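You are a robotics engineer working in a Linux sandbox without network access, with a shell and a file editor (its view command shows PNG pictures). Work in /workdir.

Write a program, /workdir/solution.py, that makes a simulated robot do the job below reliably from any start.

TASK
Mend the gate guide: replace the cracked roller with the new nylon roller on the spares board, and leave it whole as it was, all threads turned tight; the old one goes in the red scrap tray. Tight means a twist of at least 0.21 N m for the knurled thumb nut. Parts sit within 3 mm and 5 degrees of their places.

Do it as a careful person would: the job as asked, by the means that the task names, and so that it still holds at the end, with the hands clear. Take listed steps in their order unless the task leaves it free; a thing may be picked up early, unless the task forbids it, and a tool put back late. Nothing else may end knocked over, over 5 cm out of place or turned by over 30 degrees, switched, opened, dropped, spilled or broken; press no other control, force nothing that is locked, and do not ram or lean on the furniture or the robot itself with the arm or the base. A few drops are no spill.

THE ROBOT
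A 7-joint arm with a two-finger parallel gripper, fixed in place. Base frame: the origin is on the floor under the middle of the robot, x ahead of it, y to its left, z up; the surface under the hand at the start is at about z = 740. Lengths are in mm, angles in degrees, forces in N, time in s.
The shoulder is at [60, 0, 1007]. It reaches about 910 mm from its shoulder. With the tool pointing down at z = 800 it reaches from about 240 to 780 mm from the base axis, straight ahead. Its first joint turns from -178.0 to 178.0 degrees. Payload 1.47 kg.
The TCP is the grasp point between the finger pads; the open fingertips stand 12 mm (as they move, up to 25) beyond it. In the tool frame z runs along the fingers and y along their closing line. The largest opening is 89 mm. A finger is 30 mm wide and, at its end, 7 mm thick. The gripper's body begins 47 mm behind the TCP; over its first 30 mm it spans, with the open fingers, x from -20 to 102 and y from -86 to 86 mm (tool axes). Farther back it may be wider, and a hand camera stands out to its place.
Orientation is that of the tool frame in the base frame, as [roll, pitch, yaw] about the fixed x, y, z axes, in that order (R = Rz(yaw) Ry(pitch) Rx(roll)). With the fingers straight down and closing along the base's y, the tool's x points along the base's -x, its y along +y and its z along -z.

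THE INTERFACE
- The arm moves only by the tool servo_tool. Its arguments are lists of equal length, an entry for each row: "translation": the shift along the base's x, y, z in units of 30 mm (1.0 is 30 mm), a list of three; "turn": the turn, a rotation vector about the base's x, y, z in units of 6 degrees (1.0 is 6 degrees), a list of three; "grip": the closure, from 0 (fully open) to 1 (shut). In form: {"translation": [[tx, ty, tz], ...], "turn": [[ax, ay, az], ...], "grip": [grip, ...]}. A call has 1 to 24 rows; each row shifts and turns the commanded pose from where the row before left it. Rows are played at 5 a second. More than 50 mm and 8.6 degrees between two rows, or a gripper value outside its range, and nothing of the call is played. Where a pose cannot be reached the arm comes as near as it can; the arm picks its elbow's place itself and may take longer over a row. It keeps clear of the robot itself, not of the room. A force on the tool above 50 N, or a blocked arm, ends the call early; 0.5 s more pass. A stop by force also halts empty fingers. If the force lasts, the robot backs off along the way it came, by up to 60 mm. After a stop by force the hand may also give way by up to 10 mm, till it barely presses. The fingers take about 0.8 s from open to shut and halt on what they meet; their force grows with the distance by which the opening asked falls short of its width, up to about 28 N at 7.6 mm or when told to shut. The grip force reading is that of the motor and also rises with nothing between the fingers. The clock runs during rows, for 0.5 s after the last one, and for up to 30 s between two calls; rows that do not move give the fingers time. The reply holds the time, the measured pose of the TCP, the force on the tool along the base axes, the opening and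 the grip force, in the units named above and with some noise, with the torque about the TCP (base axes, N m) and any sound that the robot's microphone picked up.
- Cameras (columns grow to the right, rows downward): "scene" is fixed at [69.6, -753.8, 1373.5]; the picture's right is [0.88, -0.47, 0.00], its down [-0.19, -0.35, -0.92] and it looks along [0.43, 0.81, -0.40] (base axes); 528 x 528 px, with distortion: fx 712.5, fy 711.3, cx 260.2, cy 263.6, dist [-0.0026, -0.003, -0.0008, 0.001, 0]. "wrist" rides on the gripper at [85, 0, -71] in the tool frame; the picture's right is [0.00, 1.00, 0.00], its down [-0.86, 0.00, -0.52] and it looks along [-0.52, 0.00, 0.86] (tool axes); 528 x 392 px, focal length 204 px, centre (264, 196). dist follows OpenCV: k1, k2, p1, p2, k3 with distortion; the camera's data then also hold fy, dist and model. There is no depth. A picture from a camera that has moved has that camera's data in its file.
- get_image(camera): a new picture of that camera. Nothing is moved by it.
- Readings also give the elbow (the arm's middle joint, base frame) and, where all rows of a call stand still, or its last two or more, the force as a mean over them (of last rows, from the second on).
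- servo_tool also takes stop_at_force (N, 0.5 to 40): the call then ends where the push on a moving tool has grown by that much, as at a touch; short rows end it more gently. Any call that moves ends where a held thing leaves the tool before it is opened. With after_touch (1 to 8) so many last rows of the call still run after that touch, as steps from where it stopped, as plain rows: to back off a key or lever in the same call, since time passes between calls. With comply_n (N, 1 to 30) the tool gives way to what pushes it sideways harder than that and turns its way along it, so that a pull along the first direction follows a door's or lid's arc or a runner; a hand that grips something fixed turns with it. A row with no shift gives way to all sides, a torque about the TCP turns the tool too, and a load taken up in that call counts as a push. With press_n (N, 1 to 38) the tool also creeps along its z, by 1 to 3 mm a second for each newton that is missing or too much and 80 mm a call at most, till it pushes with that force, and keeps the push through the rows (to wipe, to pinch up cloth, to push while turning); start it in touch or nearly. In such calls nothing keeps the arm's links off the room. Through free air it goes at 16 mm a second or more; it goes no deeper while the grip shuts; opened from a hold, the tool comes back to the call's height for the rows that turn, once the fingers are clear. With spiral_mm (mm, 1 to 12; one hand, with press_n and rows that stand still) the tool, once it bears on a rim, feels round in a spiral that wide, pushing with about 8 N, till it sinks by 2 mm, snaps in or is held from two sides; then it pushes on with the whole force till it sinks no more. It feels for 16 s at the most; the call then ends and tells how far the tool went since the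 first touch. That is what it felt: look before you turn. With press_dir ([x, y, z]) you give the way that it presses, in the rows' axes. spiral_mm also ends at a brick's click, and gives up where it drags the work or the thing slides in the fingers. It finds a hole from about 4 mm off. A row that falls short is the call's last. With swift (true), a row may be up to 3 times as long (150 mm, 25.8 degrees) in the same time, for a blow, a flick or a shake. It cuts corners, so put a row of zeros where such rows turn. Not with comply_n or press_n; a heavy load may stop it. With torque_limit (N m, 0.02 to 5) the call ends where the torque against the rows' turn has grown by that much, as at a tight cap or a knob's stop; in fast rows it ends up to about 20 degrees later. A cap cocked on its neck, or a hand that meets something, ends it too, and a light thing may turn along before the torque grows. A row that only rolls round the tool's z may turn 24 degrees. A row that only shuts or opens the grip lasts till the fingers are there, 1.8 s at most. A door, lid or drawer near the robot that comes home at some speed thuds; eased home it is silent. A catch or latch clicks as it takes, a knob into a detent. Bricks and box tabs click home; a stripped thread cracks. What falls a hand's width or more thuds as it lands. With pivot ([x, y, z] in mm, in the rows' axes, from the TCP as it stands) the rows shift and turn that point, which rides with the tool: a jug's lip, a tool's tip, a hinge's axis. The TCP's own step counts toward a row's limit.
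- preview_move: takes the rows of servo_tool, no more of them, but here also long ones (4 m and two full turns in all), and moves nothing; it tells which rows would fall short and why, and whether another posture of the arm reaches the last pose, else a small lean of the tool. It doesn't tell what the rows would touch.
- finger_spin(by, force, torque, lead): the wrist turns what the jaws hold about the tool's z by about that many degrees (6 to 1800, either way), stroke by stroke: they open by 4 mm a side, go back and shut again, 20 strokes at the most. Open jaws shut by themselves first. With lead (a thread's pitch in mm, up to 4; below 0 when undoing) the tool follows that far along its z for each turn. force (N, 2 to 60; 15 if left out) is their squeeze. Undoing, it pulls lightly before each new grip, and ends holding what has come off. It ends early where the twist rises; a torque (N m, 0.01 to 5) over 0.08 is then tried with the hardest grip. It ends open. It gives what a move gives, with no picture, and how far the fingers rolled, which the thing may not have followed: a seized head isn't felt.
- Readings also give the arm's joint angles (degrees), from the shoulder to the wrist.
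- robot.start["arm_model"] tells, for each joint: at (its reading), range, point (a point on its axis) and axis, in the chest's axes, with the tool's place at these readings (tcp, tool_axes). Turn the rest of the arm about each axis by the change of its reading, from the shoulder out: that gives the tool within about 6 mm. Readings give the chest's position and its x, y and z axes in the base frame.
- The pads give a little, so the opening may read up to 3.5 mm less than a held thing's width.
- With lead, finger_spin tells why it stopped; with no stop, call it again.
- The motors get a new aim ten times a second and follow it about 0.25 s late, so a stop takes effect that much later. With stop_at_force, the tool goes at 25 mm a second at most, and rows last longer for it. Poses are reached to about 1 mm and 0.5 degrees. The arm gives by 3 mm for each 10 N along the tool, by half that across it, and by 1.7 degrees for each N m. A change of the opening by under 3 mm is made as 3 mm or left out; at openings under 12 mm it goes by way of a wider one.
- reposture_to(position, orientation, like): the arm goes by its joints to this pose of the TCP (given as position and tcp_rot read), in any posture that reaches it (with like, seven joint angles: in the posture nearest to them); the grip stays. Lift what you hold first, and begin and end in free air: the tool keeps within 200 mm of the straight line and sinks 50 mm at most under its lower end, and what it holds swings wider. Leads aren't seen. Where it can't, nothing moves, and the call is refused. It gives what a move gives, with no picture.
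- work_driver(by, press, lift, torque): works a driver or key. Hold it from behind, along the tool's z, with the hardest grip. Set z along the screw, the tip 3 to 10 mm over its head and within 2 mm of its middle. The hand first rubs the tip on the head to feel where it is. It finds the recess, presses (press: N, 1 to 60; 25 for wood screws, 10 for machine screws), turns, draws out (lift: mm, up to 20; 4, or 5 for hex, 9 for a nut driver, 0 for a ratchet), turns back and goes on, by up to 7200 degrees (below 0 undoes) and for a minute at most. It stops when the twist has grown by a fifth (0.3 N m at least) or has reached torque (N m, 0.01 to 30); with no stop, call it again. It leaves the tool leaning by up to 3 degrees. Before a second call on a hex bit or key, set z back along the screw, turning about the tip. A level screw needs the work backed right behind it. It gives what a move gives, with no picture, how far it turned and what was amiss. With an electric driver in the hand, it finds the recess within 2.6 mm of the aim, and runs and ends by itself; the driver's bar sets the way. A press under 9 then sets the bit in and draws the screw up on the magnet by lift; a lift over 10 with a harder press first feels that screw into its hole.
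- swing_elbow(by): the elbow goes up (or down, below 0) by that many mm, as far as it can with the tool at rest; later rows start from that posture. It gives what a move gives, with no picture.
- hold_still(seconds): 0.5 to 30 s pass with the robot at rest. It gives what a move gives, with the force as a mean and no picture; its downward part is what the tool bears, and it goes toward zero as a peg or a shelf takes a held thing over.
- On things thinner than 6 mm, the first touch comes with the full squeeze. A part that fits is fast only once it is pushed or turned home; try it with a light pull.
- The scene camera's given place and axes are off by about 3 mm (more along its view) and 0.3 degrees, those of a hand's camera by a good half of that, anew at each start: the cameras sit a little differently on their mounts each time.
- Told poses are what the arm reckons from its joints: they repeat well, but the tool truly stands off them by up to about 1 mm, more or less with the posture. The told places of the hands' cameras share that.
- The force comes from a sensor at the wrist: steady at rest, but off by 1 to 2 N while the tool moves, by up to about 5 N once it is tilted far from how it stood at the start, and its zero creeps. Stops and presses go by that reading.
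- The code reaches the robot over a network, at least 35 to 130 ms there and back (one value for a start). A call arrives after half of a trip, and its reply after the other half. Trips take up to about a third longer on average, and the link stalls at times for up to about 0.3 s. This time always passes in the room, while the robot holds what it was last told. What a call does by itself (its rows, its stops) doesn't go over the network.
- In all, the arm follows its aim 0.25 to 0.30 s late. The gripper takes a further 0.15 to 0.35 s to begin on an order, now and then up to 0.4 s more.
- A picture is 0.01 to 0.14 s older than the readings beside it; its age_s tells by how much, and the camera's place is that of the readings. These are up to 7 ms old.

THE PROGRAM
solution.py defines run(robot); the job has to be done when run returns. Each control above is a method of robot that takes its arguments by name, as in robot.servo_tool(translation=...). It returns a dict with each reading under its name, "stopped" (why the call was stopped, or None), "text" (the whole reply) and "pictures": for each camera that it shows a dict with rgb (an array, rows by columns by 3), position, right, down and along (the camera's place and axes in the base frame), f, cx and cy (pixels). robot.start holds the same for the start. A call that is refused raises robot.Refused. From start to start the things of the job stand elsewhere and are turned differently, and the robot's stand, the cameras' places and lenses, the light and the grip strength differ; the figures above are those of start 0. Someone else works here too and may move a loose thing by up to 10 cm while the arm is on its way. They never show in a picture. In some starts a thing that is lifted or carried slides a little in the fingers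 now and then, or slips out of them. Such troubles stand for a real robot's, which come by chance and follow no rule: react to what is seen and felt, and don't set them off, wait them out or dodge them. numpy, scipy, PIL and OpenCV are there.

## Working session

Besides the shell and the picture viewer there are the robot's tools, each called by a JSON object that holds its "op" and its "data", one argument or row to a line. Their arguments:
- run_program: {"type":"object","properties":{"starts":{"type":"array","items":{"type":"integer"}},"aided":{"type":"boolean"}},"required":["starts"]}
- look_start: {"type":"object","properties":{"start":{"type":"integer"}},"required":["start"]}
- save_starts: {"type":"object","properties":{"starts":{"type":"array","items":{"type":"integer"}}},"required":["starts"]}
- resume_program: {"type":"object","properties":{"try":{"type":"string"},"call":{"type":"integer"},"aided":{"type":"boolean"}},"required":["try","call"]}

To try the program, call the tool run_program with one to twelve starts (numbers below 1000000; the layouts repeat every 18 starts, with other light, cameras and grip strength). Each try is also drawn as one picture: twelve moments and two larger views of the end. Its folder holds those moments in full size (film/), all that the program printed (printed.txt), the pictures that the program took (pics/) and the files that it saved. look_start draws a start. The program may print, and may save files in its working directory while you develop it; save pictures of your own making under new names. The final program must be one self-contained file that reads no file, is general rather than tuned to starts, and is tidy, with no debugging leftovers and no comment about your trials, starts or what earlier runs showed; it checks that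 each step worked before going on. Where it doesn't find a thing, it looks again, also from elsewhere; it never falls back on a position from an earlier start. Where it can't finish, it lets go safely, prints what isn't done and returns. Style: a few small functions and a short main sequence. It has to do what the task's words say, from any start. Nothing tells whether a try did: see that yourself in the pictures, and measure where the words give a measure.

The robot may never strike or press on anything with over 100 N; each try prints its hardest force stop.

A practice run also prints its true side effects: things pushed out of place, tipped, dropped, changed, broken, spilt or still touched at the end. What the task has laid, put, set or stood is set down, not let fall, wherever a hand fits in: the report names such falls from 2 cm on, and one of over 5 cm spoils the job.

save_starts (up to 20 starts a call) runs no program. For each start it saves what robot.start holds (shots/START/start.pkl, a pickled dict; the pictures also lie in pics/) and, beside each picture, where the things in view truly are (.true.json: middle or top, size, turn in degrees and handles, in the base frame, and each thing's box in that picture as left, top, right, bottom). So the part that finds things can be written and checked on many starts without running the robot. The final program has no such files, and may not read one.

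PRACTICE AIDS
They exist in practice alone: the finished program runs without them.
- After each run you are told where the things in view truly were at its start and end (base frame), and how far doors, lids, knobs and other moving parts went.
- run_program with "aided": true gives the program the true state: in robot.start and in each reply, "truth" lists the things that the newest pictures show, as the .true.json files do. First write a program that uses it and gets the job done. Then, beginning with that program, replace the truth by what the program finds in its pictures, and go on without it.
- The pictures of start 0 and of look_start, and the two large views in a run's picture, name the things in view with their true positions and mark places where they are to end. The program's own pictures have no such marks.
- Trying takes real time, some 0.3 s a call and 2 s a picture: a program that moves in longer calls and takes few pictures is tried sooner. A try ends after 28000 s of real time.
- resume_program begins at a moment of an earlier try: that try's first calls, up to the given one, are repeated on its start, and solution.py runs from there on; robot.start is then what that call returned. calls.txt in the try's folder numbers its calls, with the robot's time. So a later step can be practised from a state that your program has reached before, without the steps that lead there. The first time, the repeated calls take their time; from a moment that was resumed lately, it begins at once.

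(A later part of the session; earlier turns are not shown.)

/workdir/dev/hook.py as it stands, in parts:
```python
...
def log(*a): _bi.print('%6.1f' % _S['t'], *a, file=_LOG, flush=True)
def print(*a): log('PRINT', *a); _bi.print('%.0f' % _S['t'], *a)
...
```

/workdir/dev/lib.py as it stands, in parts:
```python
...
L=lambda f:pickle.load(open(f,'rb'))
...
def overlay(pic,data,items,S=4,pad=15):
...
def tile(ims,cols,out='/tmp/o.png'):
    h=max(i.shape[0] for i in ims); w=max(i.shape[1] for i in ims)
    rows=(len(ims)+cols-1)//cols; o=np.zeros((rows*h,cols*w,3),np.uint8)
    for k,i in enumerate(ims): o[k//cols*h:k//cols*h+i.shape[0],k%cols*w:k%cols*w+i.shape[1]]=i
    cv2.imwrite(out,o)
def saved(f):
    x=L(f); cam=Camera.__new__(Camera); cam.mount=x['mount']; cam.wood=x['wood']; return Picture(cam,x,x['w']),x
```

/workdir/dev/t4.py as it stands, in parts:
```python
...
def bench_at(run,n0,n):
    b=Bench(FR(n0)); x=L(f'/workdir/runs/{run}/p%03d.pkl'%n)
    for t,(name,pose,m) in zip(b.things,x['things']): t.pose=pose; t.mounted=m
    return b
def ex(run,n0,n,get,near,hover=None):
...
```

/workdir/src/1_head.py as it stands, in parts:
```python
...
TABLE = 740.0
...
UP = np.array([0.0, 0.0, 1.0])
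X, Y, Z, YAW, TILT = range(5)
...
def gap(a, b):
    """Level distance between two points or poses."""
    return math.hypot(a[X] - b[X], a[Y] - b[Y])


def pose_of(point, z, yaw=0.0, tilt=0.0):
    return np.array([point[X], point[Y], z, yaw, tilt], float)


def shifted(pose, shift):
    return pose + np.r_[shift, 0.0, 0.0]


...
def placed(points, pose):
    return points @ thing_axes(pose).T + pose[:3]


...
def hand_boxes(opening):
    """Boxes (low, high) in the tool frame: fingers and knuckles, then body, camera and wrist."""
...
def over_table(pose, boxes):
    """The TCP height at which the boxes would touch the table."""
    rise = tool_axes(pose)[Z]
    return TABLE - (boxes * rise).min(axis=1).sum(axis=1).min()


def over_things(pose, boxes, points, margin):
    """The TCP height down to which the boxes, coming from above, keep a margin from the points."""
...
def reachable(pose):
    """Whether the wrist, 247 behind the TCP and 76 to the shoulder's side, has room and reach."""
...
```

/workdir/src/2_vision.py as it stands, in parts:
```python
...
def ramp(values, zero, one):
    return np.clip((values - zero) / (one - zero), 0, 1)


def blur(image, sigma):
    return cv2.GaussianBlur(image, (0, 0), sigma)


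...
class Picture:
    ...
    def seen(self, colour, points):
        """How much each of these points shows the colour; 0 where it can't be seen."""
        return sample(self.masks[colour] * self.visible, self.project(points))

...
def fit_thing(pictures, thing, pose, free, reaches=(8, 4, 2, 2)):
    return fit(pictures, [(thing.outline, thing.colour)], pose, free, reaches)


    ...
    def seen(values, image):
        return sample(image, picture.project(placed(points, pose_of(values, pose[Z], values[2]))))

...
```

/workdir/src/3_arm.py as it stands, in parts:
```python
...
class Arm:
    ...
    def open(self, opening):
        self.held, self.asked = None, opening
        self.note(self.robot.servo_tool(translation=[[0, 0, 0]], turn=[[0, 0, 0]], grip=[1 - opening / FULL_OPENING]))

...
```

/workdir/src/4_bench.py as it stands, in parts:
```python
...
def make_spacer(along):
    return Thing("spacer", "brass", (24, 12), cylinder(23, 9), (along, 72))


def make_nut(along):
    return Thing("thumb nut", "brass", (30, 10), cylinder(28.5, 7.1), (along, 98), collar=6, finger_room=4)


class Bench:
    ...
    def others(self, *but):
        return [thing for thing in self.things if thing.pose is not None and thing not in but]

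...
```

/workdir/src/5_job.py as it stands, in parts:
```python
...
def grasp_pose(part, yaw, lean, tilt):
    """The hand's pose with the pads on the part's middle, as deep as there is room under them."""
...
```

```bash
cd /workdir; cat > dev/lg.sh <<'E'
#!/bin/sh
# lg.sh RUN from to [all]
if [ -n "$4" ]; then F='zzzz'; else F='     #\|    track\|fit grey 1'; fi
awk -v a=$2 -v b=$3 '$1>=a && $1<=b' /workdir/runs/$1/log.txt | grep -v "$F" | sed 's/  */ /g' | cut -c1-200
E
chmod +x dev/lg.sh; dev/lg.sh 011_start1 835 880; echo; dev/lg.sh 011_start10 630 660; echo;  dev/lg.sh 011_start5 355 392 all; echo; dev/lg.sh 011_start12 715 775 | grep -v hyp
```

```text
 836.8 < slide_on new roller[514.46 204.26 786.3 52. -0. ] = None TRUTH [514.0, 204.0, 786.0] -71.0 0 cpu 0.3
 838.1 > rise_of new roller[514.46 204.26 786.3 52. -0. ]
 842.3 pic 36 close_look call 242
 842.3 fit white 1 from [514.33 204.12 786. 51.81 0. ] by [ 0. 0. -0.86 0. 0. ] q 0.80 
 842.3 fit white 1 from [514.33 204.12 790. 51.81 0. ] by [ 0. 0. -4.86 0. 0. ] q 0.80 
 842.3 fit white 1 from [514.33 204.12 794. 51.81 0. ] by [ 0. 0. -8.86 0. 0. ] q 0.80 
 842.3 < rise_of new roller[514.33 204.12 786. 51.81 0. ] = -0.86 TRUTH [514.0, 203.0, 786.0] -71.0 0 cpu 0.3
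 842.3 < put_on new roller[514.33 204.12 786. 51.81 0. ] = None TRUTH [514.0, 203.0, 786.0] -71.0 0 cpu 5.9
 842.3 > put_on spacer[430.48 303.42 746. 51.6 -0. ]
 842.3 > find spacer[430.48 303.42 746. 51.6 -0. ]
 846.2 pic 37 examine call 245
 849.8 pic 38 examine call 248
 849.8 < patches spacer[430.48 303.42 746. 51.6 -0. ] = ([434.48 303.42 746. 0. 0. ]) TRUTH [430.0, 303.0, 746.0] -128.0 0 cpu 0.0
 849.8 hyp [431.02 301.69 739.09 0. 0. ] q 0.56
 849.8 hyp [430.34 306.36 736.3 102.81 90. ] q 0.46
 849.8 hyp [430.36 306.4 736.68 103.61 90. ] q 0.48
 854.4 pic 39 overview call 251
 854.4 < patches spacer[430.48 303.42 746. 51.6 -0. ] = ([874.15 215.49 751. 0. 0. ] [874.15 139.49 751. 0. 0. ] [926.15 323.49 751. 0. 0. ]) TRUTH [430.0, 303.0, 746.0] -128.0 0 cpu 0.0
 860.5 pic 40 examine call 254
 864.3 pic 41 examine call 257
 864.3 < patches spacer[430.48 303.42 746. 51.6 -0. ] = () TRUTH [430.0, 303.0, 746.0] -128.0 0 cpu 0.0
 868.9 pic 42 examine call 260
 872.7 pic 43 examine call 263
 872.7 < patches spacer[430.48 303.42 746. 51.6 -0. ] = () TRUTH [430.0, 303.0, 746.0] -128.0 0 cpu 0.0
 879.6 pic 44 overview call 266
 879.6 < patches spacer[430.48 303.42 746. 51.6 -0. ] = ([431.81 300.76 751. 0. 0. ]) TRUTH [430.0, 303.0, 746.0] -128.0 0 cpu 0.0

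 633.4 < pick_up new roller[344.77 364.49 760. 0. 0. ] = None TRUTH [345.0, 365.0, 760.0] -113.0 0 cpu 0.3
 633.4 > slide_on new roller[344.77 364.49 760. 0. 0. ]
 647.5 < slide_on new roller[547.77 256.14 785.9 84. -0.2 ] = None TRUTH [548.0, 257.0, 786.0] -113.0 0 cpu 0.3
 648.9 > rise_of new roller[547.77 256.14 785.9 84. -0.2 ]
 652.9 pic 31 close_look call 212
 652.9 fit white 1 from [547.87 255.56 786. 84.12 0. ] by [ 0. 0. -0.7 0. 0. ] q 0.82 
 652.9 fit white 1 from [547.87 255.56 790. 84.12 0. ] by [ 0. 0. -4.7 0. 0. ] q 0.82 
 652.9 fit white 1 from [547.87 255.56 794. 84.12 0. ] by [ 0. 0. -8.7 0. 0. ] q 0.82 
 652.9 < rise_of new roller[547.87 255.56 786. 84.12 0. ] = -0.70 TRUTH [548.0, 257.0, 786.0] -113.0 0 cpu 0.3
 652.9 < put_on new roller[547.87 255.56 786. 84.12 0. ] = None TRUTH [548.0, 257.0, 786.0] -113.0 0 cpu 6.0
 652.9 > put_on spacer[424.09 364.1 746. 84.1 0. ]
 652.9 > find spacer[424.09 364.1 746. 84.1 0. ]
 656.4 pic 32 examine call 215
 659.8 pic 33 examine call 218
 659.8 < patches spacer[424.09 364.1 746. 84.1 0. ] = ([428.09 364.1 746. 0. 0. ]) TRUTH [424.0, 365.0, 746.0] -105.0 0 cpu 0.0
 659.8 hyp [425.48 361.68 737.69 0. 0. ] q 0.55
 659.8 hyp [424.36 366.33 736.16 103.88 90. ] q 0.50
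 659.8 hyp [424.18 366.29 736.92 105.46 90. ] q 0.50

 356.0 #83 finger 0 [208.7, -446.5, 860.0] [-179.9, 0.5, 84.0] F [0.2, 0.4, -0.2] Mz -0.01 w 45.1 j [-17, 3, -158] -920.0 
 356.0 > rise_of thumb nut[ 207.85 -447.21 838. -116.06 0. ]
 357.6 #84 servo_ 1 [208.4, -446.1, 876.2] [-179.9, 0.6, 84.0] F [0.2, 0.3, -0.4] Mz -0.02 w 45.1 j [-17, 2, -157] 
 363.0 #85 servo_ 24 [189.0, -485.5, 891.8] [179.9, 0.0, -100.8] F [0.1, 0.3, -0.1] Mz -0.01 w 88.8 j [-35, 9, 19] 
 364.3 #86 servo_ 3 [188.0, -488.6, 894.5] [-180.0, -0.1, -116.1] F [0.3, 0.3, -0.2] Mz -0.02 w 88.8 j [-37, 10, 34] 
 365.4 pic 15 close_look call 88
 365.4 fit grey 1 from [ 188.07 -487.64 746. -116.06 0. ] by [-0.56 0. 0. -0. 0. ] q 0.75 
 365.4 track [ 187.87 -487.48 746. -116. 0. ] like 0.96
 365.4 track [ 187.87 -487.48 746. -116. 0. ] like 0.96
 365.4 fit brass 1 from [ 207.6 -447.03 838. -116. 0. ] by [0. 0. 2.75 0. 0. ] q 0.43 
 365.4 fit brass 1 from [ 207.6 -447.03 842. -116. 0. ] by [ 0. 0. -1.25 0. 0. ] q 0.43 
 365.4 fit brass 1 from [ 207.6 -447.03 846. -116. 0. ] by [ 0. 0. -5.26 0. 0. ] q 0.43 
 365.4 < rise_of thumb nut[ 207.6 -447.03 838. -116. 0. ] = None TRUTH [209.0, -445.0, 838.0] 84.0 0 cpu 0.9
 365.4 PRINT take off the thumb nut: it isn't on its stud
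 365.4 > lay_aside thumb nut[ 207.6 -447.03 838. -116. 0. ]
 365.4 > find thumb nut[ 207.6 -447.03 838. -116. 0. ]
 365.4 > rise_of thumb nut[ 207.6 -447.03 838. -116. 0. ]
 366.9 #89 servo_ 2 [187.4, -487.0, 895.5] [-180.0, -0.1, -116.1] F [0.2, 0.1, -0.3] Mz -0.02 w 88.8 j [-37, 10, 34] 
 368.0 pic 16 close_look call 91
 368.0 fit grey 1 from [ 187.87 -487.48 746. -116. 0. ] by [-0.5 -0.52 0. -0.09 0. ] q 0.72 
 368.0 track [ 187.9 -487.61 746. -116.01 0. ] like 0.96
 368.0 track [ 187.9 -487.61 746. -116.01 0. ] like 0.96
 368.0 fit brass 1 from [ 207.64 -447.17 838. -116.01 0. ] by [0. 0. 3.01 0. 0. ] q 0.45 
 368.0 fit brass 1 from [ 207.64 -447.17 842. -116.01 0. ] by [ 0. 0. -0.35 0. 0. ] q 0.44 
 368.0 fit brass 1 from [ 207.64 -447.17 846. -116.01 0. ] by [ 0. 0. -1.47 0. 0. ] q 0.34 
 368.0 < rise_of thumb nut[ 207.64 -447.17 838. -116.01 0. ] = None TRUTH [209.0, -445.0, 838.0] 84.0 0 cpu 0.2
 370.5 #92 servo_ 7 [139.0, -430.3, 863.5] [179.8, -15.0, -71.7] F [0.1, -0.1, -0.3] Mz -0.02 w 88.8 j [-40, -4, -6] 
 371.6 pic 17 examine call 94
 374.1 #95 servo_ 7 [253.7, -393.3, 864.2] [179.8, -15.0, -71.7] F [0.0, 0.2, -0.5] Mz -0.02 w 88.8 j [-28, -11, 17] 
 375.2 pic 18 examine call 97
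 375.2 < patches thumb nut[ 207.6 -447.03 838. -116. 0. ] = ([ 207.6 -447.03 845. 0. 0. ]) TRUTH [209.0, -445.0, 838.0] 84.0 0 cpu 0.0
 375.2 hyp [ 207.57 -446.56 840.85 0. 0. ] q 0.81
 375.2 hyp [ 207.94 -447.51 844.99 12.95 90. ] q 0.43
 375.2 hyp [ 207.13 -447.56 844.97 24.45 90. ] q 0.43
 375.2 hyp [ 208.69 -445.56 840.98 43.31 90. ] q 0.45
 375.2 hyp [ 205.84 -446.39 841.23 168.25 90. ] q 0.45
 375.2 hyp [ 210.17 -447.04 844.19 5.09 43. ] q 0.54
 375.2 hyp [ 208.04 -446.64 840.45 21.11 43. ] q 0.58
 375.2 hyp [ 207.58 -447.05 840.12 49.58 43. ] q 0.47
 375.2 hyp [ 206.33 -447.38 842.06 188.73 43. ] q 0.60
 375.2 hyp [ 205.94 -447.89 843.24 197.59 43. ] q 0.58
 375.2 hyp [ 206.73 -447.25 841.44 239.61 43. ] q 0.62
 375.2 hyp [ 207.62 -445.6 839.22 278.91 43. ] q 0.61
 375.2 hyp [ 208.16 -446.74 840.89 307.3 43. ] q 0.49
 375.2 hyp [ 207.97 -446.8 840.37 326.69 43. ] q 0.56
 375.2 < find thumb nut[ 207.57 -446.56 840.85 0. 0. ] = None TRUTH [209.0, -445.0, 838.0] 84.0 0 cpu 1.2
 375.2 < plan_grasp thumb nut[ 207.57 -446.56 840.85 0. 0. ] = ([ 207.57 -446.56 858.52 -116.01 0. ] 50 0.00) TRUTH [209.0, -445.0, 838.0] 84.0 0 cpu 0.0
 375.2 > pick_up thumb nut[ 207.57 -446.56 840.85 0. 0. ]
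 377.1 #99 servo_ 1 [253.0, -393.9, 874.3] [-179.8, -15.3, -71.8] F [0.2, 0.2, -0.7] Mz -0.02 w 88.8 j [-28, -12, 17] 
 379.1 #100 servo_ 7 [208.1, -446.9, 878.9] [-179.8, 0.2, -116.1] F [0.2, 0.5, -0.5] Mz -0.02 w 49.6 j [-32, 6, 40] 
 380.2 pic 19 pick_up call 102
 380.2 fit brass 1 from [ 207.57 -446.56 840.85 0. 0. ] by [0.7 1.13 0. 0. 0. ] q 0.63 
 381.6 #103 servo_ 2 [207.4, -446.3, 878.6] [-179.8, 0.2, -116.0] F [0.3, 0.5, -0.4] Mz -0.01 w 49.6 j [-32, 6, 40] 
 383.2 #104 servo_ 5 5 [207.4, -446.5, 858.2] [179.6, -0.3, -116.0] F [0.3, 0.1, -0.2] Mz -0.02 w 49.6 j [-32, 7, 40] 
 384.7 #105 servo_ 1 [207.8, -446.7, 858.4] [179.7, -0.3, -115.9] F [2.6, -1.1, -0.3] Mz 0.01 w 30.0 j [-32, 7, 39] 
 384.7 < pick_up thumb nut[ 207.57 -446.56 840.85 0. 0. ] = None TRUTH [209.0, -445.0, 838.0] 84.0 0 cpu 0.3
 384.7 < free_spot = [ 204.3 -311.65 768.55 -116.01 0.3 ] cpu 0.3
 384.7 > set_down [ 204.3 -311.65 768.55 -116.01 0.3 ]
 386.7 #107 servo_ 3 [205.8, -445.6, 874.8] [179.9, 0.0, -116.0] F [-1.3, -0.6, -17.7] Mz -0.04 w 30.0 j [-32, 5, 40] 
 388.9 #108 servo_ 12 [209.8, -384.8, 852.1] [-179.3, -1.0, -115.9] F [-0.4, 2.4, -14.5] Mz -0.03 w 29.2 j [-31, -2, 48] stopped in row 8: the force on the tool passed its limit at 50 N (the readings 
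 388.9 PRINT take off the thumb nut: the arm was stopped: stopped in row 8: the force on the tool passed its limit at 50 N (the readings are from after the stop); the commanded pose is now the measure
 388.9 < free_spot = [ 204.3 -311.65 768.55 -116.01 0.3 ] cpu 0.3
 388.9 > set_down [ 204.3 -311.65 768.55 -116.01 0.3 ]
 390.8 #110 servo_ 7 [209.8, -384.7, 851.9] [-178.9, -1.3, -116.2] F [-3.4, -1.5, 4.9] Mz -0.03 w 29.2 j [-31, -2, 49] stopped in row 4: the force on the tool passed its limit at 81 N (the readings ar
 390.8 PRINT take off the thumb nut: the arm was stopped: stopped in row 4: the force on the tool passed its limit at 81 N (the readings are from after the stop); the commanded pose is now the measure
 390.8 < free_spot = [ 204.3 -311.65 768.55 -116.01 0.3 ] cpu 0.3
 390.8 > set_down [ 204.3 -311.65 768.55 -116.01 0.3 ]

 718.5 pic 38 close_look call 237
 718.5 fit brass 1 from [ 206.11 -466.03 812. 4.6 0. ] by [0. 0. 0.27 0. 0. ] q 0.72 
 718.5 fit brass 1 from [ 206.11 -466.03 816. 4.6 0. ] by [ 0. 0. -3.73 0. 0. ] q 0.72 
 718.5 fit brass 1 from [ 206.11 -466.03 820. 4.6 0. ] by [ 0. 0. -7.73 0. 0. ] q 0.72 
 718.5 < rise_of spacer[ 206.11 -466.03 812. 4.6 0. ] = 0.27 TRUTH [206.0, -467.0, 812.0] -175.0 0 cpu 0.3
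 718.5 < put_on spacer[ 206.11 -466.03 812. 4.6 0. ] = None TRUTH [206.0, -467.0, 812.0] -175.0 0 cpu 4.7
 718.5 > put_on bridge[ 107.24 -368.94 744. -112.9 0.1 ]
 718.5 > find bridge[ 107.24 -368.94 744. -112.9 0.1 ]
 723.8 pic 39 examine call 240
 727.8 pic 40 examine call 243
 727.8 < patches bridge[ 107.24 -368.94 744. -112.9 0.1 ] = ([ 107.24 -368.94 744. 66. 0. ] [ 131.24 -304.94 744. 72. 0. ] [ 83.24 -432.94 744. 72. 0. ] [ -52.76 -500.94 744. 0. 0. ]) TRUTH [107.0, -3
 727.8 < find bridge[ 108.18 -367.41 744. -112.85 0. ] = None TRUTH [107.0, -369.0, 744.0] 67.0 0 cpu 1.0
 727.8 < plan_grasp bridge[ 108.18 -367.41 744. -112.85 0. ] = ([ 108.48 -366.71 767.7 -112.85 -7. ] 52 0.00) TRUTH [107.0, -369.0, 744.0] 67.0 0 cpu 0.0
 727.8 > pick_up bridge[ 108.18 -367.41 744. -112.85 0. ]
 731.6 pic 41 pick_up call 247
 737.7 < pick_up bridge[ 108.18 -367.41 744. -112.85 0. ] = None TRUTH [108.0, -370.0, 744.0] 67.0 0 cpu 0.2
 737.7 < free_spot = [ 107.7 -367.59 768. -112.66 -7. ] cpu 0.2
 737.7 > set_down [ 107.7 -367.59 768. -112.66 -7. ]
 746.0 < set_down [ 107.7 -367.59 768. -112.66 -7. ] = None cpu 0.0
 746.0 > find bridge[ 107.76 -368.38 744. -112.61 0.1 ]
 750.2 pic 42 examine call 260
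 753.8 pic 43 examine call 263
 753.8 < patches bridge[ 107.76 -368.38 744. -112.61 0.1 ] = ([ 107.76 -368.38 744. 66. 0. ] [ 131.76 -304.38 744. 72. 0. ] [ 83.76 -432.38 744. 72. 0. ] [ -52.24 -500.38 744. 0. 0. ]) TRUTH [107.0, -
 753.8 < find bridge[ 107.78 -368.44 744. -112.68 0. ] = None TRUTH [107.0, -371.0, 744.0] 67.0 0 cpu 0.7
 753.8 < plan_grasp bridge[ 107.78 -368.44 744. -112.68 0. ] = ([ 108.07 -367.73 767.7 -112.68 -7. ] 52 0.00) TRUTH [107.0, -371.0, 744.0] 67.0 0 cpu 0.0
 753.8 > pick_up bridge[ 107.78 -368.44 744. -112.68 0. ]
 757.6 pic 44 pick_up call 267
 764.7 < pick_up bridge[ 107.78 -368.44 744. -112.68 0. ] = None TRUTH [107.0, -370.0, 744.0] 67.0 0 cpu 0.3
 764.7 < free_spot = [ 107.82 -367.29 767.4 -112.66 -6.7 ] cpu 0.2
 764.7 > set_down [ 107.82 -367.29 767.4 -112.66 -6.7 ]
 772.8 < set_down [ 107.82 -367.29 767.4 -112.66 -6.7 ] = None cpu 0.1
 772.8 > find bridge[ 107.65 -367.95 744. -112.55 0.2 ]
```

```bash
cd /workdir && grep preview runs/011_*/log.txt | cut -c1-260 | awk 'NR%6==1' | head -12; cat > /tmp/v.py <<'E'
exec(open('/workdir/dev/lib.py').read())
ims=[]; sp=make_spacer(45); nut=make_nut(45)
for run,ns,c in (('011_start1',(37,38),(430.5,303.4,746,0,0)),('011_start10',(32,33),(424.1,364.1,746,0,0))):
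  for n in ns:
    pic,x=saved(f'/workdir/runs/{run}/p%03d.pkl'%n); ims.append(overlay(pic,x,[(sp.outline,'brass',np.array(c,float))],S=7,pad=10))
pic,x=saved('/workdir/runs/011_start5/p015.pkl'); ims.append(overlay(pic,x,[(nut.outline,'brass',np.array((207.6,-447,840.7,0,0)))],S=6,pad=8))
pic,x=saved('/workdir/runs/011_start12/p034.pkl'); print(x['tag'],[t for t in x['things'] if t[0]=='spacer'][0]); ims.append(overlay(pic,x,[(sp.outline,'brass',[t for t in x['things'] if t[0]=='spacer'][0][1])],S=7,pad=10))
tile(ims,3)
E
python3 /tmp/v.py
```

```text
examine ('spacer', array([ 331.66, -337.18,  746.  ,    4.7 ,   -0.2 ]), False)
```

View /tmp/o.png

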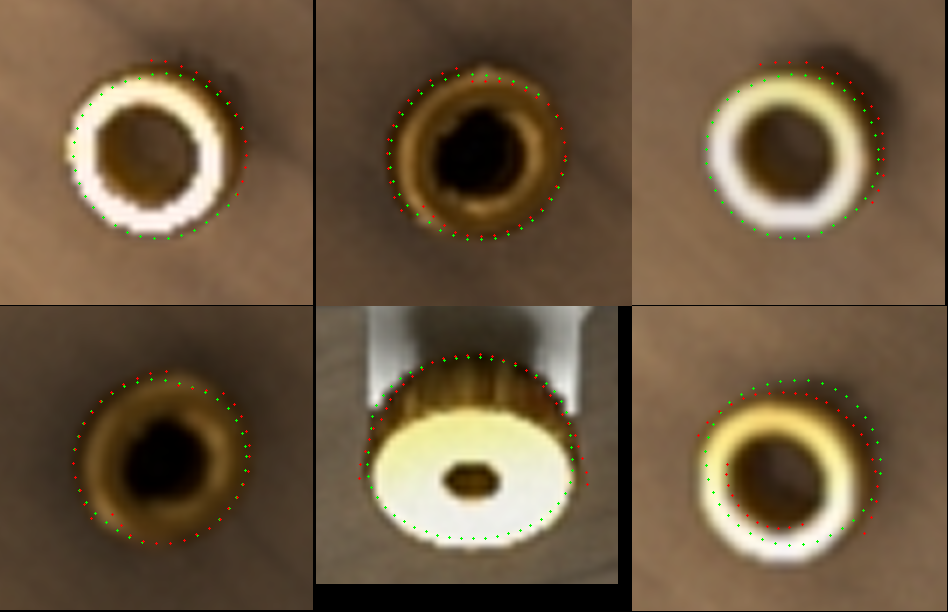

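```bash
cd /workdir && cat > dev/t5.py <<'E'
exec(open('/workdir/dev/lib.py').read())
# pairs of examine pictures with brass parts on the table in both
cases=[]
for run in ['008_start0','011_start1','011_start10','011_start12']:
    fs=sorted(glob.glob(f'/workdir/runs/{run}/p*.pkl')); xs=[L(f) for f in fs]; i=0; seen=set()
    while i<len(fs)-1:
        if xs[i]['tag']=='examine' and xs[i+1]['tag']=='examine':
            mid=(np.array(xs[i]['position'])+xs[i+1]['position'])/2
            for t in xs[i+1]['truth']:
                if ('nut' in t['name'] or 'spacer' in t['name']) and t['centre'][2]<750 and t['tilt']==0 and gap(t['centre'],mid)<130:
                    key=(tuple(t['centre']),tuple((mid/15).round()))
                    if key not in seen: seen.add(key); cases.append((run,fs[i],fs[i+1],t))
            i+=2
        else: i+=1
pickle.dump(cases,open('/tmp/cases.pkl','wb')); print(len(cases))
E
python3 dev/t5.py; cat > dev/t6.py <<'E'
exec(open('/workdir/dev/lib.py').read())
cases=L('/tmp/cases.pkl')
P={f:saved(f) for c in cases for f in c[1:3]}
def variants(x):
    rgb=x['rgb'].astype(np.float32)/x['wood'].astype(np.float32)
    red,green,blue=cv2.split(blur(rgb,0.7)); light=(red+green+blue)/3
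    level=np.median(light); scale=0.5*(level+light)
    c=0.5*(green-blue)/scale; lum=np.log((light+5)/level)
    return {'old':c,'max':np.maximum(c,0.2*ramp(lum,0.2,0.9)),'sum':c+0.2*ramp(lum,0.2,0.9),
      'clip':np.tanh(np.maximum(c,0.2*ramp(lum,0.2,0.9))/0.15)*0.15,
      'norm':np.maximum(0.5*(green-blue)/(light+0.15*level),0.25*ramp(lum,0.2,0.9)),
      'norm2':np.maximum(0.5*(green-blue)/(light+0.15*level),0.25*ramp(lum,0.4,1.0))}
Vs={f:variants(P[f][1]) for f in P}
for name in next(iter(Vs.values())):
    R=[]
    for run,a,b,t in cases:
        part=make_nut(0) if 'nut' in t['name'] else make_spacer(0)
        for f in (a,b): P[f][0].edges['brass']=Vs[f][name]
        true=pose_of(t['centre'],TABLE+part.foot)
        p,q=fit_thing([P[a][0],P[b][0]],part,true+(2,-2,0,0,0),(X,Y,Z))
        p2,q2=fit_thing([P[a][0],P[b][0]],part,true+(2,-2,0,0,0),(X,Y))
        R.append([part.collar>0,*(p-true)[:3],q,*(p2-true)[:2],q2])
    R=np.array(R)
    for k in (0,1):
        r=R[R[:,0]==k,1:]; print(name,'nut' if k else 'spacer',len(r),'mean',r.mean(0),'sd',r.std(0),'z range %.1f %.1f'%(r[:,2].min(),r[:,2].max()),'qmin %.2f %.2f'%(r[:,3].min(),r[:,6].min()))
E
python3 dev/t6.py
```

```text
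30
old spacer 13 mean [ -5.65  -5.62 -18.97   0.62   0.96   0.21   0.65] sd [21.86 13.61 46.72  0.14  1.19  1.15  0.15] z range -180.2 1.1 qmin 0.40 0.25
old nut 17 mean [-0.31 -1.87 -2.89  0.67  0.16 -0.06  0.68] sd [0.92 3.79 6.58 0.2  0.66 0.75 0.18] z range -20.1 2.5 qmin 0.30 0.36
max spacer 13 mean [-0.79 -0.98 -4.1   0.83  0.6   0.07  0.85] sd [ 4.88  3.3  13.46  0.14  0.39  0.98  0.05] z range -50.7 1.2 qmin 0.35 0.72
max nut 17 mean [0.18 0.06 0.67 0.83 0.03 0.02 0.83] sd [0.52 0.86 1.17 0.09 0.57 1.31 0.08] z range -1.2 4.4 qmin 0.57 0.60
sum spacer 13 mean [-0.62 -1.58 -6.02  0.72  1.02  0.23  0.73] sd [ 4.68  3.05 12.59  0.19  1.24  1.33  0.18] z range -48.3 0.5 qmin 0.30 0.26
sum nut 17 mean [-0.1  -1.3  -2.16  0.74  0.28 -0.08  0.73] sd [0.88 3.   4.84 0.21 0.56 0.8  0.2 ] z range -18.5 1.2 qmin 0.30 0.36
clip spacer 13 mean [1.2  0.33 1.13 0.76 0.73 0.03 0.74] sd [1.66 1.67 3.88 0.05 0.38 0.96 0.06] z range -0.9 14.4 qmin 0.70 0.64
clip nut 17 mean [ 0.78  0.35  1.87  0.67  0.06 -0.01  0.67] sd [1.54 1.17 3.69 0.1  0.62 1.35 0.05] z range -1.1 14.5 qmin 0.49 0.58
norm spacer 13 mean [-0.72 -1.01 -4.18  0.79  0.69  0.06  0.81] sd [ 5.01  3.43 13.82  0.13  0.41  0.98  0.06] z range -52.0 1.0 qmin 0.36 0.68
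norm nut 17 mean [ 0.29  0.06  0.79  0.78  0.03 -0.02  0.79] sd [0.49 0.83 1.51 0.09 0.68 1.31 0.08] z range -1.1 4.6 qmin 0.54 0.62
norm2 spacer 13 mean [-0.75 -1.14 -4.63  0.79  0.82  0.05  0.81] sd [ 5.27  3.53 14.24  0.13  0.44  0.95  0.05] z range -53.9 0.7 qmin 0.35 0.70
norm2 nut 17 mean [ 0.33 -0.04  0.36  0.79  0.23 -0.04  0.79] sd [0.51 0.8  0.86 0.08 0.54 1.13 0.08] z range -1.1 2.3 qmin 0.64 0.58
```

```bash
cd /workdir && cat > dev/t7.py <<'E'
exec(open('/workdir/dev/t6.py').read().split('Vs=')[0])
for f in P:
    x=P[f][1]; rgb=x['rgb'].astype(np.float32)/x['wood'].astype(np.float32)
    red,green,blue=cv2.split(blur(rgb,0.7)); light=(red+green+blue)/3
    level=np.median(light); scale=0.5*(level+light)
    P[f][0].edges['brass']=np.maximum(0.5*(green-blue)/scale,0.2*ramp(light/level,1.4,2.6)); x['level']=level
for run,a,b,t in cases:
    part=make_nut(0) if 'nut' in t['name'] else make_spacer(0)
    true=pose_of(t['centre'],TABLE+part.foot); pics=[P[a][0],P[b][0]]
    p,q=fit_thing(pics,part,true+(2,-2,0,0,0),(X,Y,Z))
    p2,q2=fit_thing(pics,part,true+(2,-2,0,0,0),(X,Y))
    p3,q3=fit_thing(pics,part,true+(2,-2,-6,0,0),(X,Y))
    print(run,a[-7:-4],part.name,(p-true)[:3],'%.2f'%q,(p2-true)[:2],'%.2f'%q2,'low %.2f'%q3,'level %d %d'%(P[a][1]['level'],P[b][1]['level']))
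E
python3 dev/t7.py
```

```text
008_start0 027 spacer [-0.05 -1.07 -0.84] 0.84 [ 0.18 -0.72] 0.84 low 0.69 level 102 107
008_start0 032 spacer [ 0.45 -0.86 -1.38] 0.87 [ 0.61 -0.68] 0.86 low 0.66 level 108 97
008_start0 032 thumb nut [0.21 0.1  0.75] 0.93 [ 0.15 -0.26] 0.92 low 0.61 level 108 97
008_start0 036 spacer [ 0.26 -0.52 -0.03] 0.88 [ 0.26 -0.51] 0.88 low 0.54 level 101 98
008_start0 040 spacer [ 0.37 -0.11 -0.42] 0.89 [ 0.43 -0.08] 0.89 low 0.66 level 98 100
008_start0 040 thumb nut [-0.76 -0.27 -0.07] 0.88 [-0.7  -0.27] 0.88 low 0.82 level 98 100
008_start0 040 thumb nut [-0.37 -0.72  0.49] 0.94 [-0.59 -0.86] 0.93 low 0.72 level 98 100
008_start0 043 spacer [ 0.28 -0.95 -1.3 ] 0.88 [ 0.48 -0.74] 0.86 low 0.72 level 101 106
008_start0 048 thumb nut [-0.35 -0.56 -1.15] 0.83 [-0.1  -1.14] 0.84 low 0.64 level 91 99
008_start0 053 thumb nut [ 0.25 -0.58  0.53] 0.87 [ 0.11 -0.4 ] 0.86 low 0.62 level 89 94
008_start0 053 thumb nut [ 0.13 -0.71  0.18] 0.84 [ 0.12 -0.73] 0.84 low 0.65 level 89 94
008_start0 059 thumb nut [-0.21 -0.72  1.04] 0.82 [-0.31 -0.86] 0.80 low 0.61 level 93 93
008_start0 062 thumb nut [-0.13 -0.59  0.68] 0.80 [-0.16 -0.53] 0.78 low 0.55 level 101 97
008_start0 069 thumb nut [ 0.16 -0.45 -0.73] 0.88 [ 0.27 -0.31] 0.88 low 0.68 level 96 105
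011_start1 032 spacer [-16.72 -12.77 -48.97] 0.38 [0.38 1.12] 0.70 low 0.54 level 103 113
011_start1 037 spacer [ 0.83  0.82 -0.56] 0.81 [0.9  0.91] 0.81 low 0.57 level 106 110
011_start1 037 thumb nut [0.82 0.54 0.36] 0.84 [0.78 0.5 ] 0.84 low 0.62 level 106 110
011_start1 061 spacer [ 0.5   0.72 -1.47] 0.83 [0.66 1.03] 0.81 low 0.60 level 116 123
011_start1 061 thumb nut [ 0.64  0.31 -0.81] 0.80 [0.86 0.53] 0.80 low 0.66 level 116 123
011_start1 143 spacer [1.5  0.84 0.43] 0.82 [1.42 0.76] 0.82 low 0.54 level 113 114
011_start1 143 thumb nut [1.33 0.93 0.69] 0.76 [1.13 0.65] 0.76 low 0.59 level 113 114
011_start10 027 spacer [ 0.91 -0.99  0.01] 0.94 [ 0.91 -0.99] 0.94 low 0.59 level 107 110
011_start10 027 thumb nut [ 0.2  -0.44  0.45] 0.94 [ 0.27 -0.64] 0.93 low 0.56 level 107 110
011_start10 032 spacer [ 0.99 -1.01 -1.21] 0.82 [ 1.18 -0.83] 0.81 low 0.58 level 92 99
011_start10 032 thumb nut [-0.   -0.49  0.11] 0.71 [-0.04 -0.55] 0.71 low 0.47 level 92 99
011_start10 051 spacer [ 1.08 -0.84 -1.17] 0.83 [ 1.26 -0.57] 0.83 low 0.59 level 99 107
011_start10 051 thumb nut [ 0.37 -0.37  0.69] 0.71 [ 0.1  -0.56] 0.71 low 0.46 level 99 107
011_start12 029 spacer [0.49 2.05 1.01] 0.88 [0.27 2.15] 0.86 low 0.59 level 113 103
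011_start12 029 thumb nut [-0.17  2.23  2.01] 0.67 [-0.81  3.67] 0.59 low 0.53 level 113 103
011_start12 039 thumb nut [ 1.55  1.47 -0.61] 0.85 [1.16 1.27] 0.87 low 0.59 level 108 98
```

```bash
cd /workdir && cat > /tmp/v.py <<'E'
exec(open('/workdir/dev/t4.py').read().split('def ex(')[0])
b=bench_at('011_start12',12,41); part=b.bridge
for t in b.things: print(t.name,t.pose)
for lean in (0,-7,7):
    pose=grasp_pose(part,part.pose[YAW],lean,0); boxes=hand_boxes(52)
    print(lean,pose,reachable(pose),reachable(shifted(pose,50*UP)),over_table(pose,boxes[4:]),[(t.name,round(over_things(pose,boxes,placed(t.body,t.pose),3))) for t in b.others(part) if over_things(pose,boxes,placed(t.body,t.pose),3)>741])
E
python3 /tmp/v.py
```

```text
bridge [ 108.18 -367.41  744.   -112.85    0.  ]
thumb nut [ 203.4 -336.8  751.     4.7   -0. ]
thumb nut [ 267.76 -304.9   751.      4.5     0.1 ]
cracked roller [  -6.27 -554.23  764.      0.      0.  ]
spacer [ 206.11 -466.03  812.      4.6     0.  ]
sound roller [ 295.82 -458.82  786.      4.6     0.  ]
spacer [ 295.82 -458.82  812.      4.6     0.  ]
stud [ 295.82 -458.82  795.      4.6     0.  ]
stud [ 206.11 -466.03  795.      4.6     0.  ]
guide [ 250.96 -462.42  746.      4.6     0.  ]
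tray [  -6.81 -555.4   757.5     8.28    0.  ]
placard [ 264.83 -722.05  872.    270.     27.  ]
new roller [ 206.11 -466.03  786.      4.6     0.  ]
0 [ 108.18 -367.41  766.05 -112.85    0.  ] True True 693.0 []
-7 [ 108.48 -366.71  767.7  -112.85   -7.  ] True True 705.902873243588 []
7 [ 107.89 -368.12  767.7  -112.85    7.  ] True True 696.2751951145814 []
```

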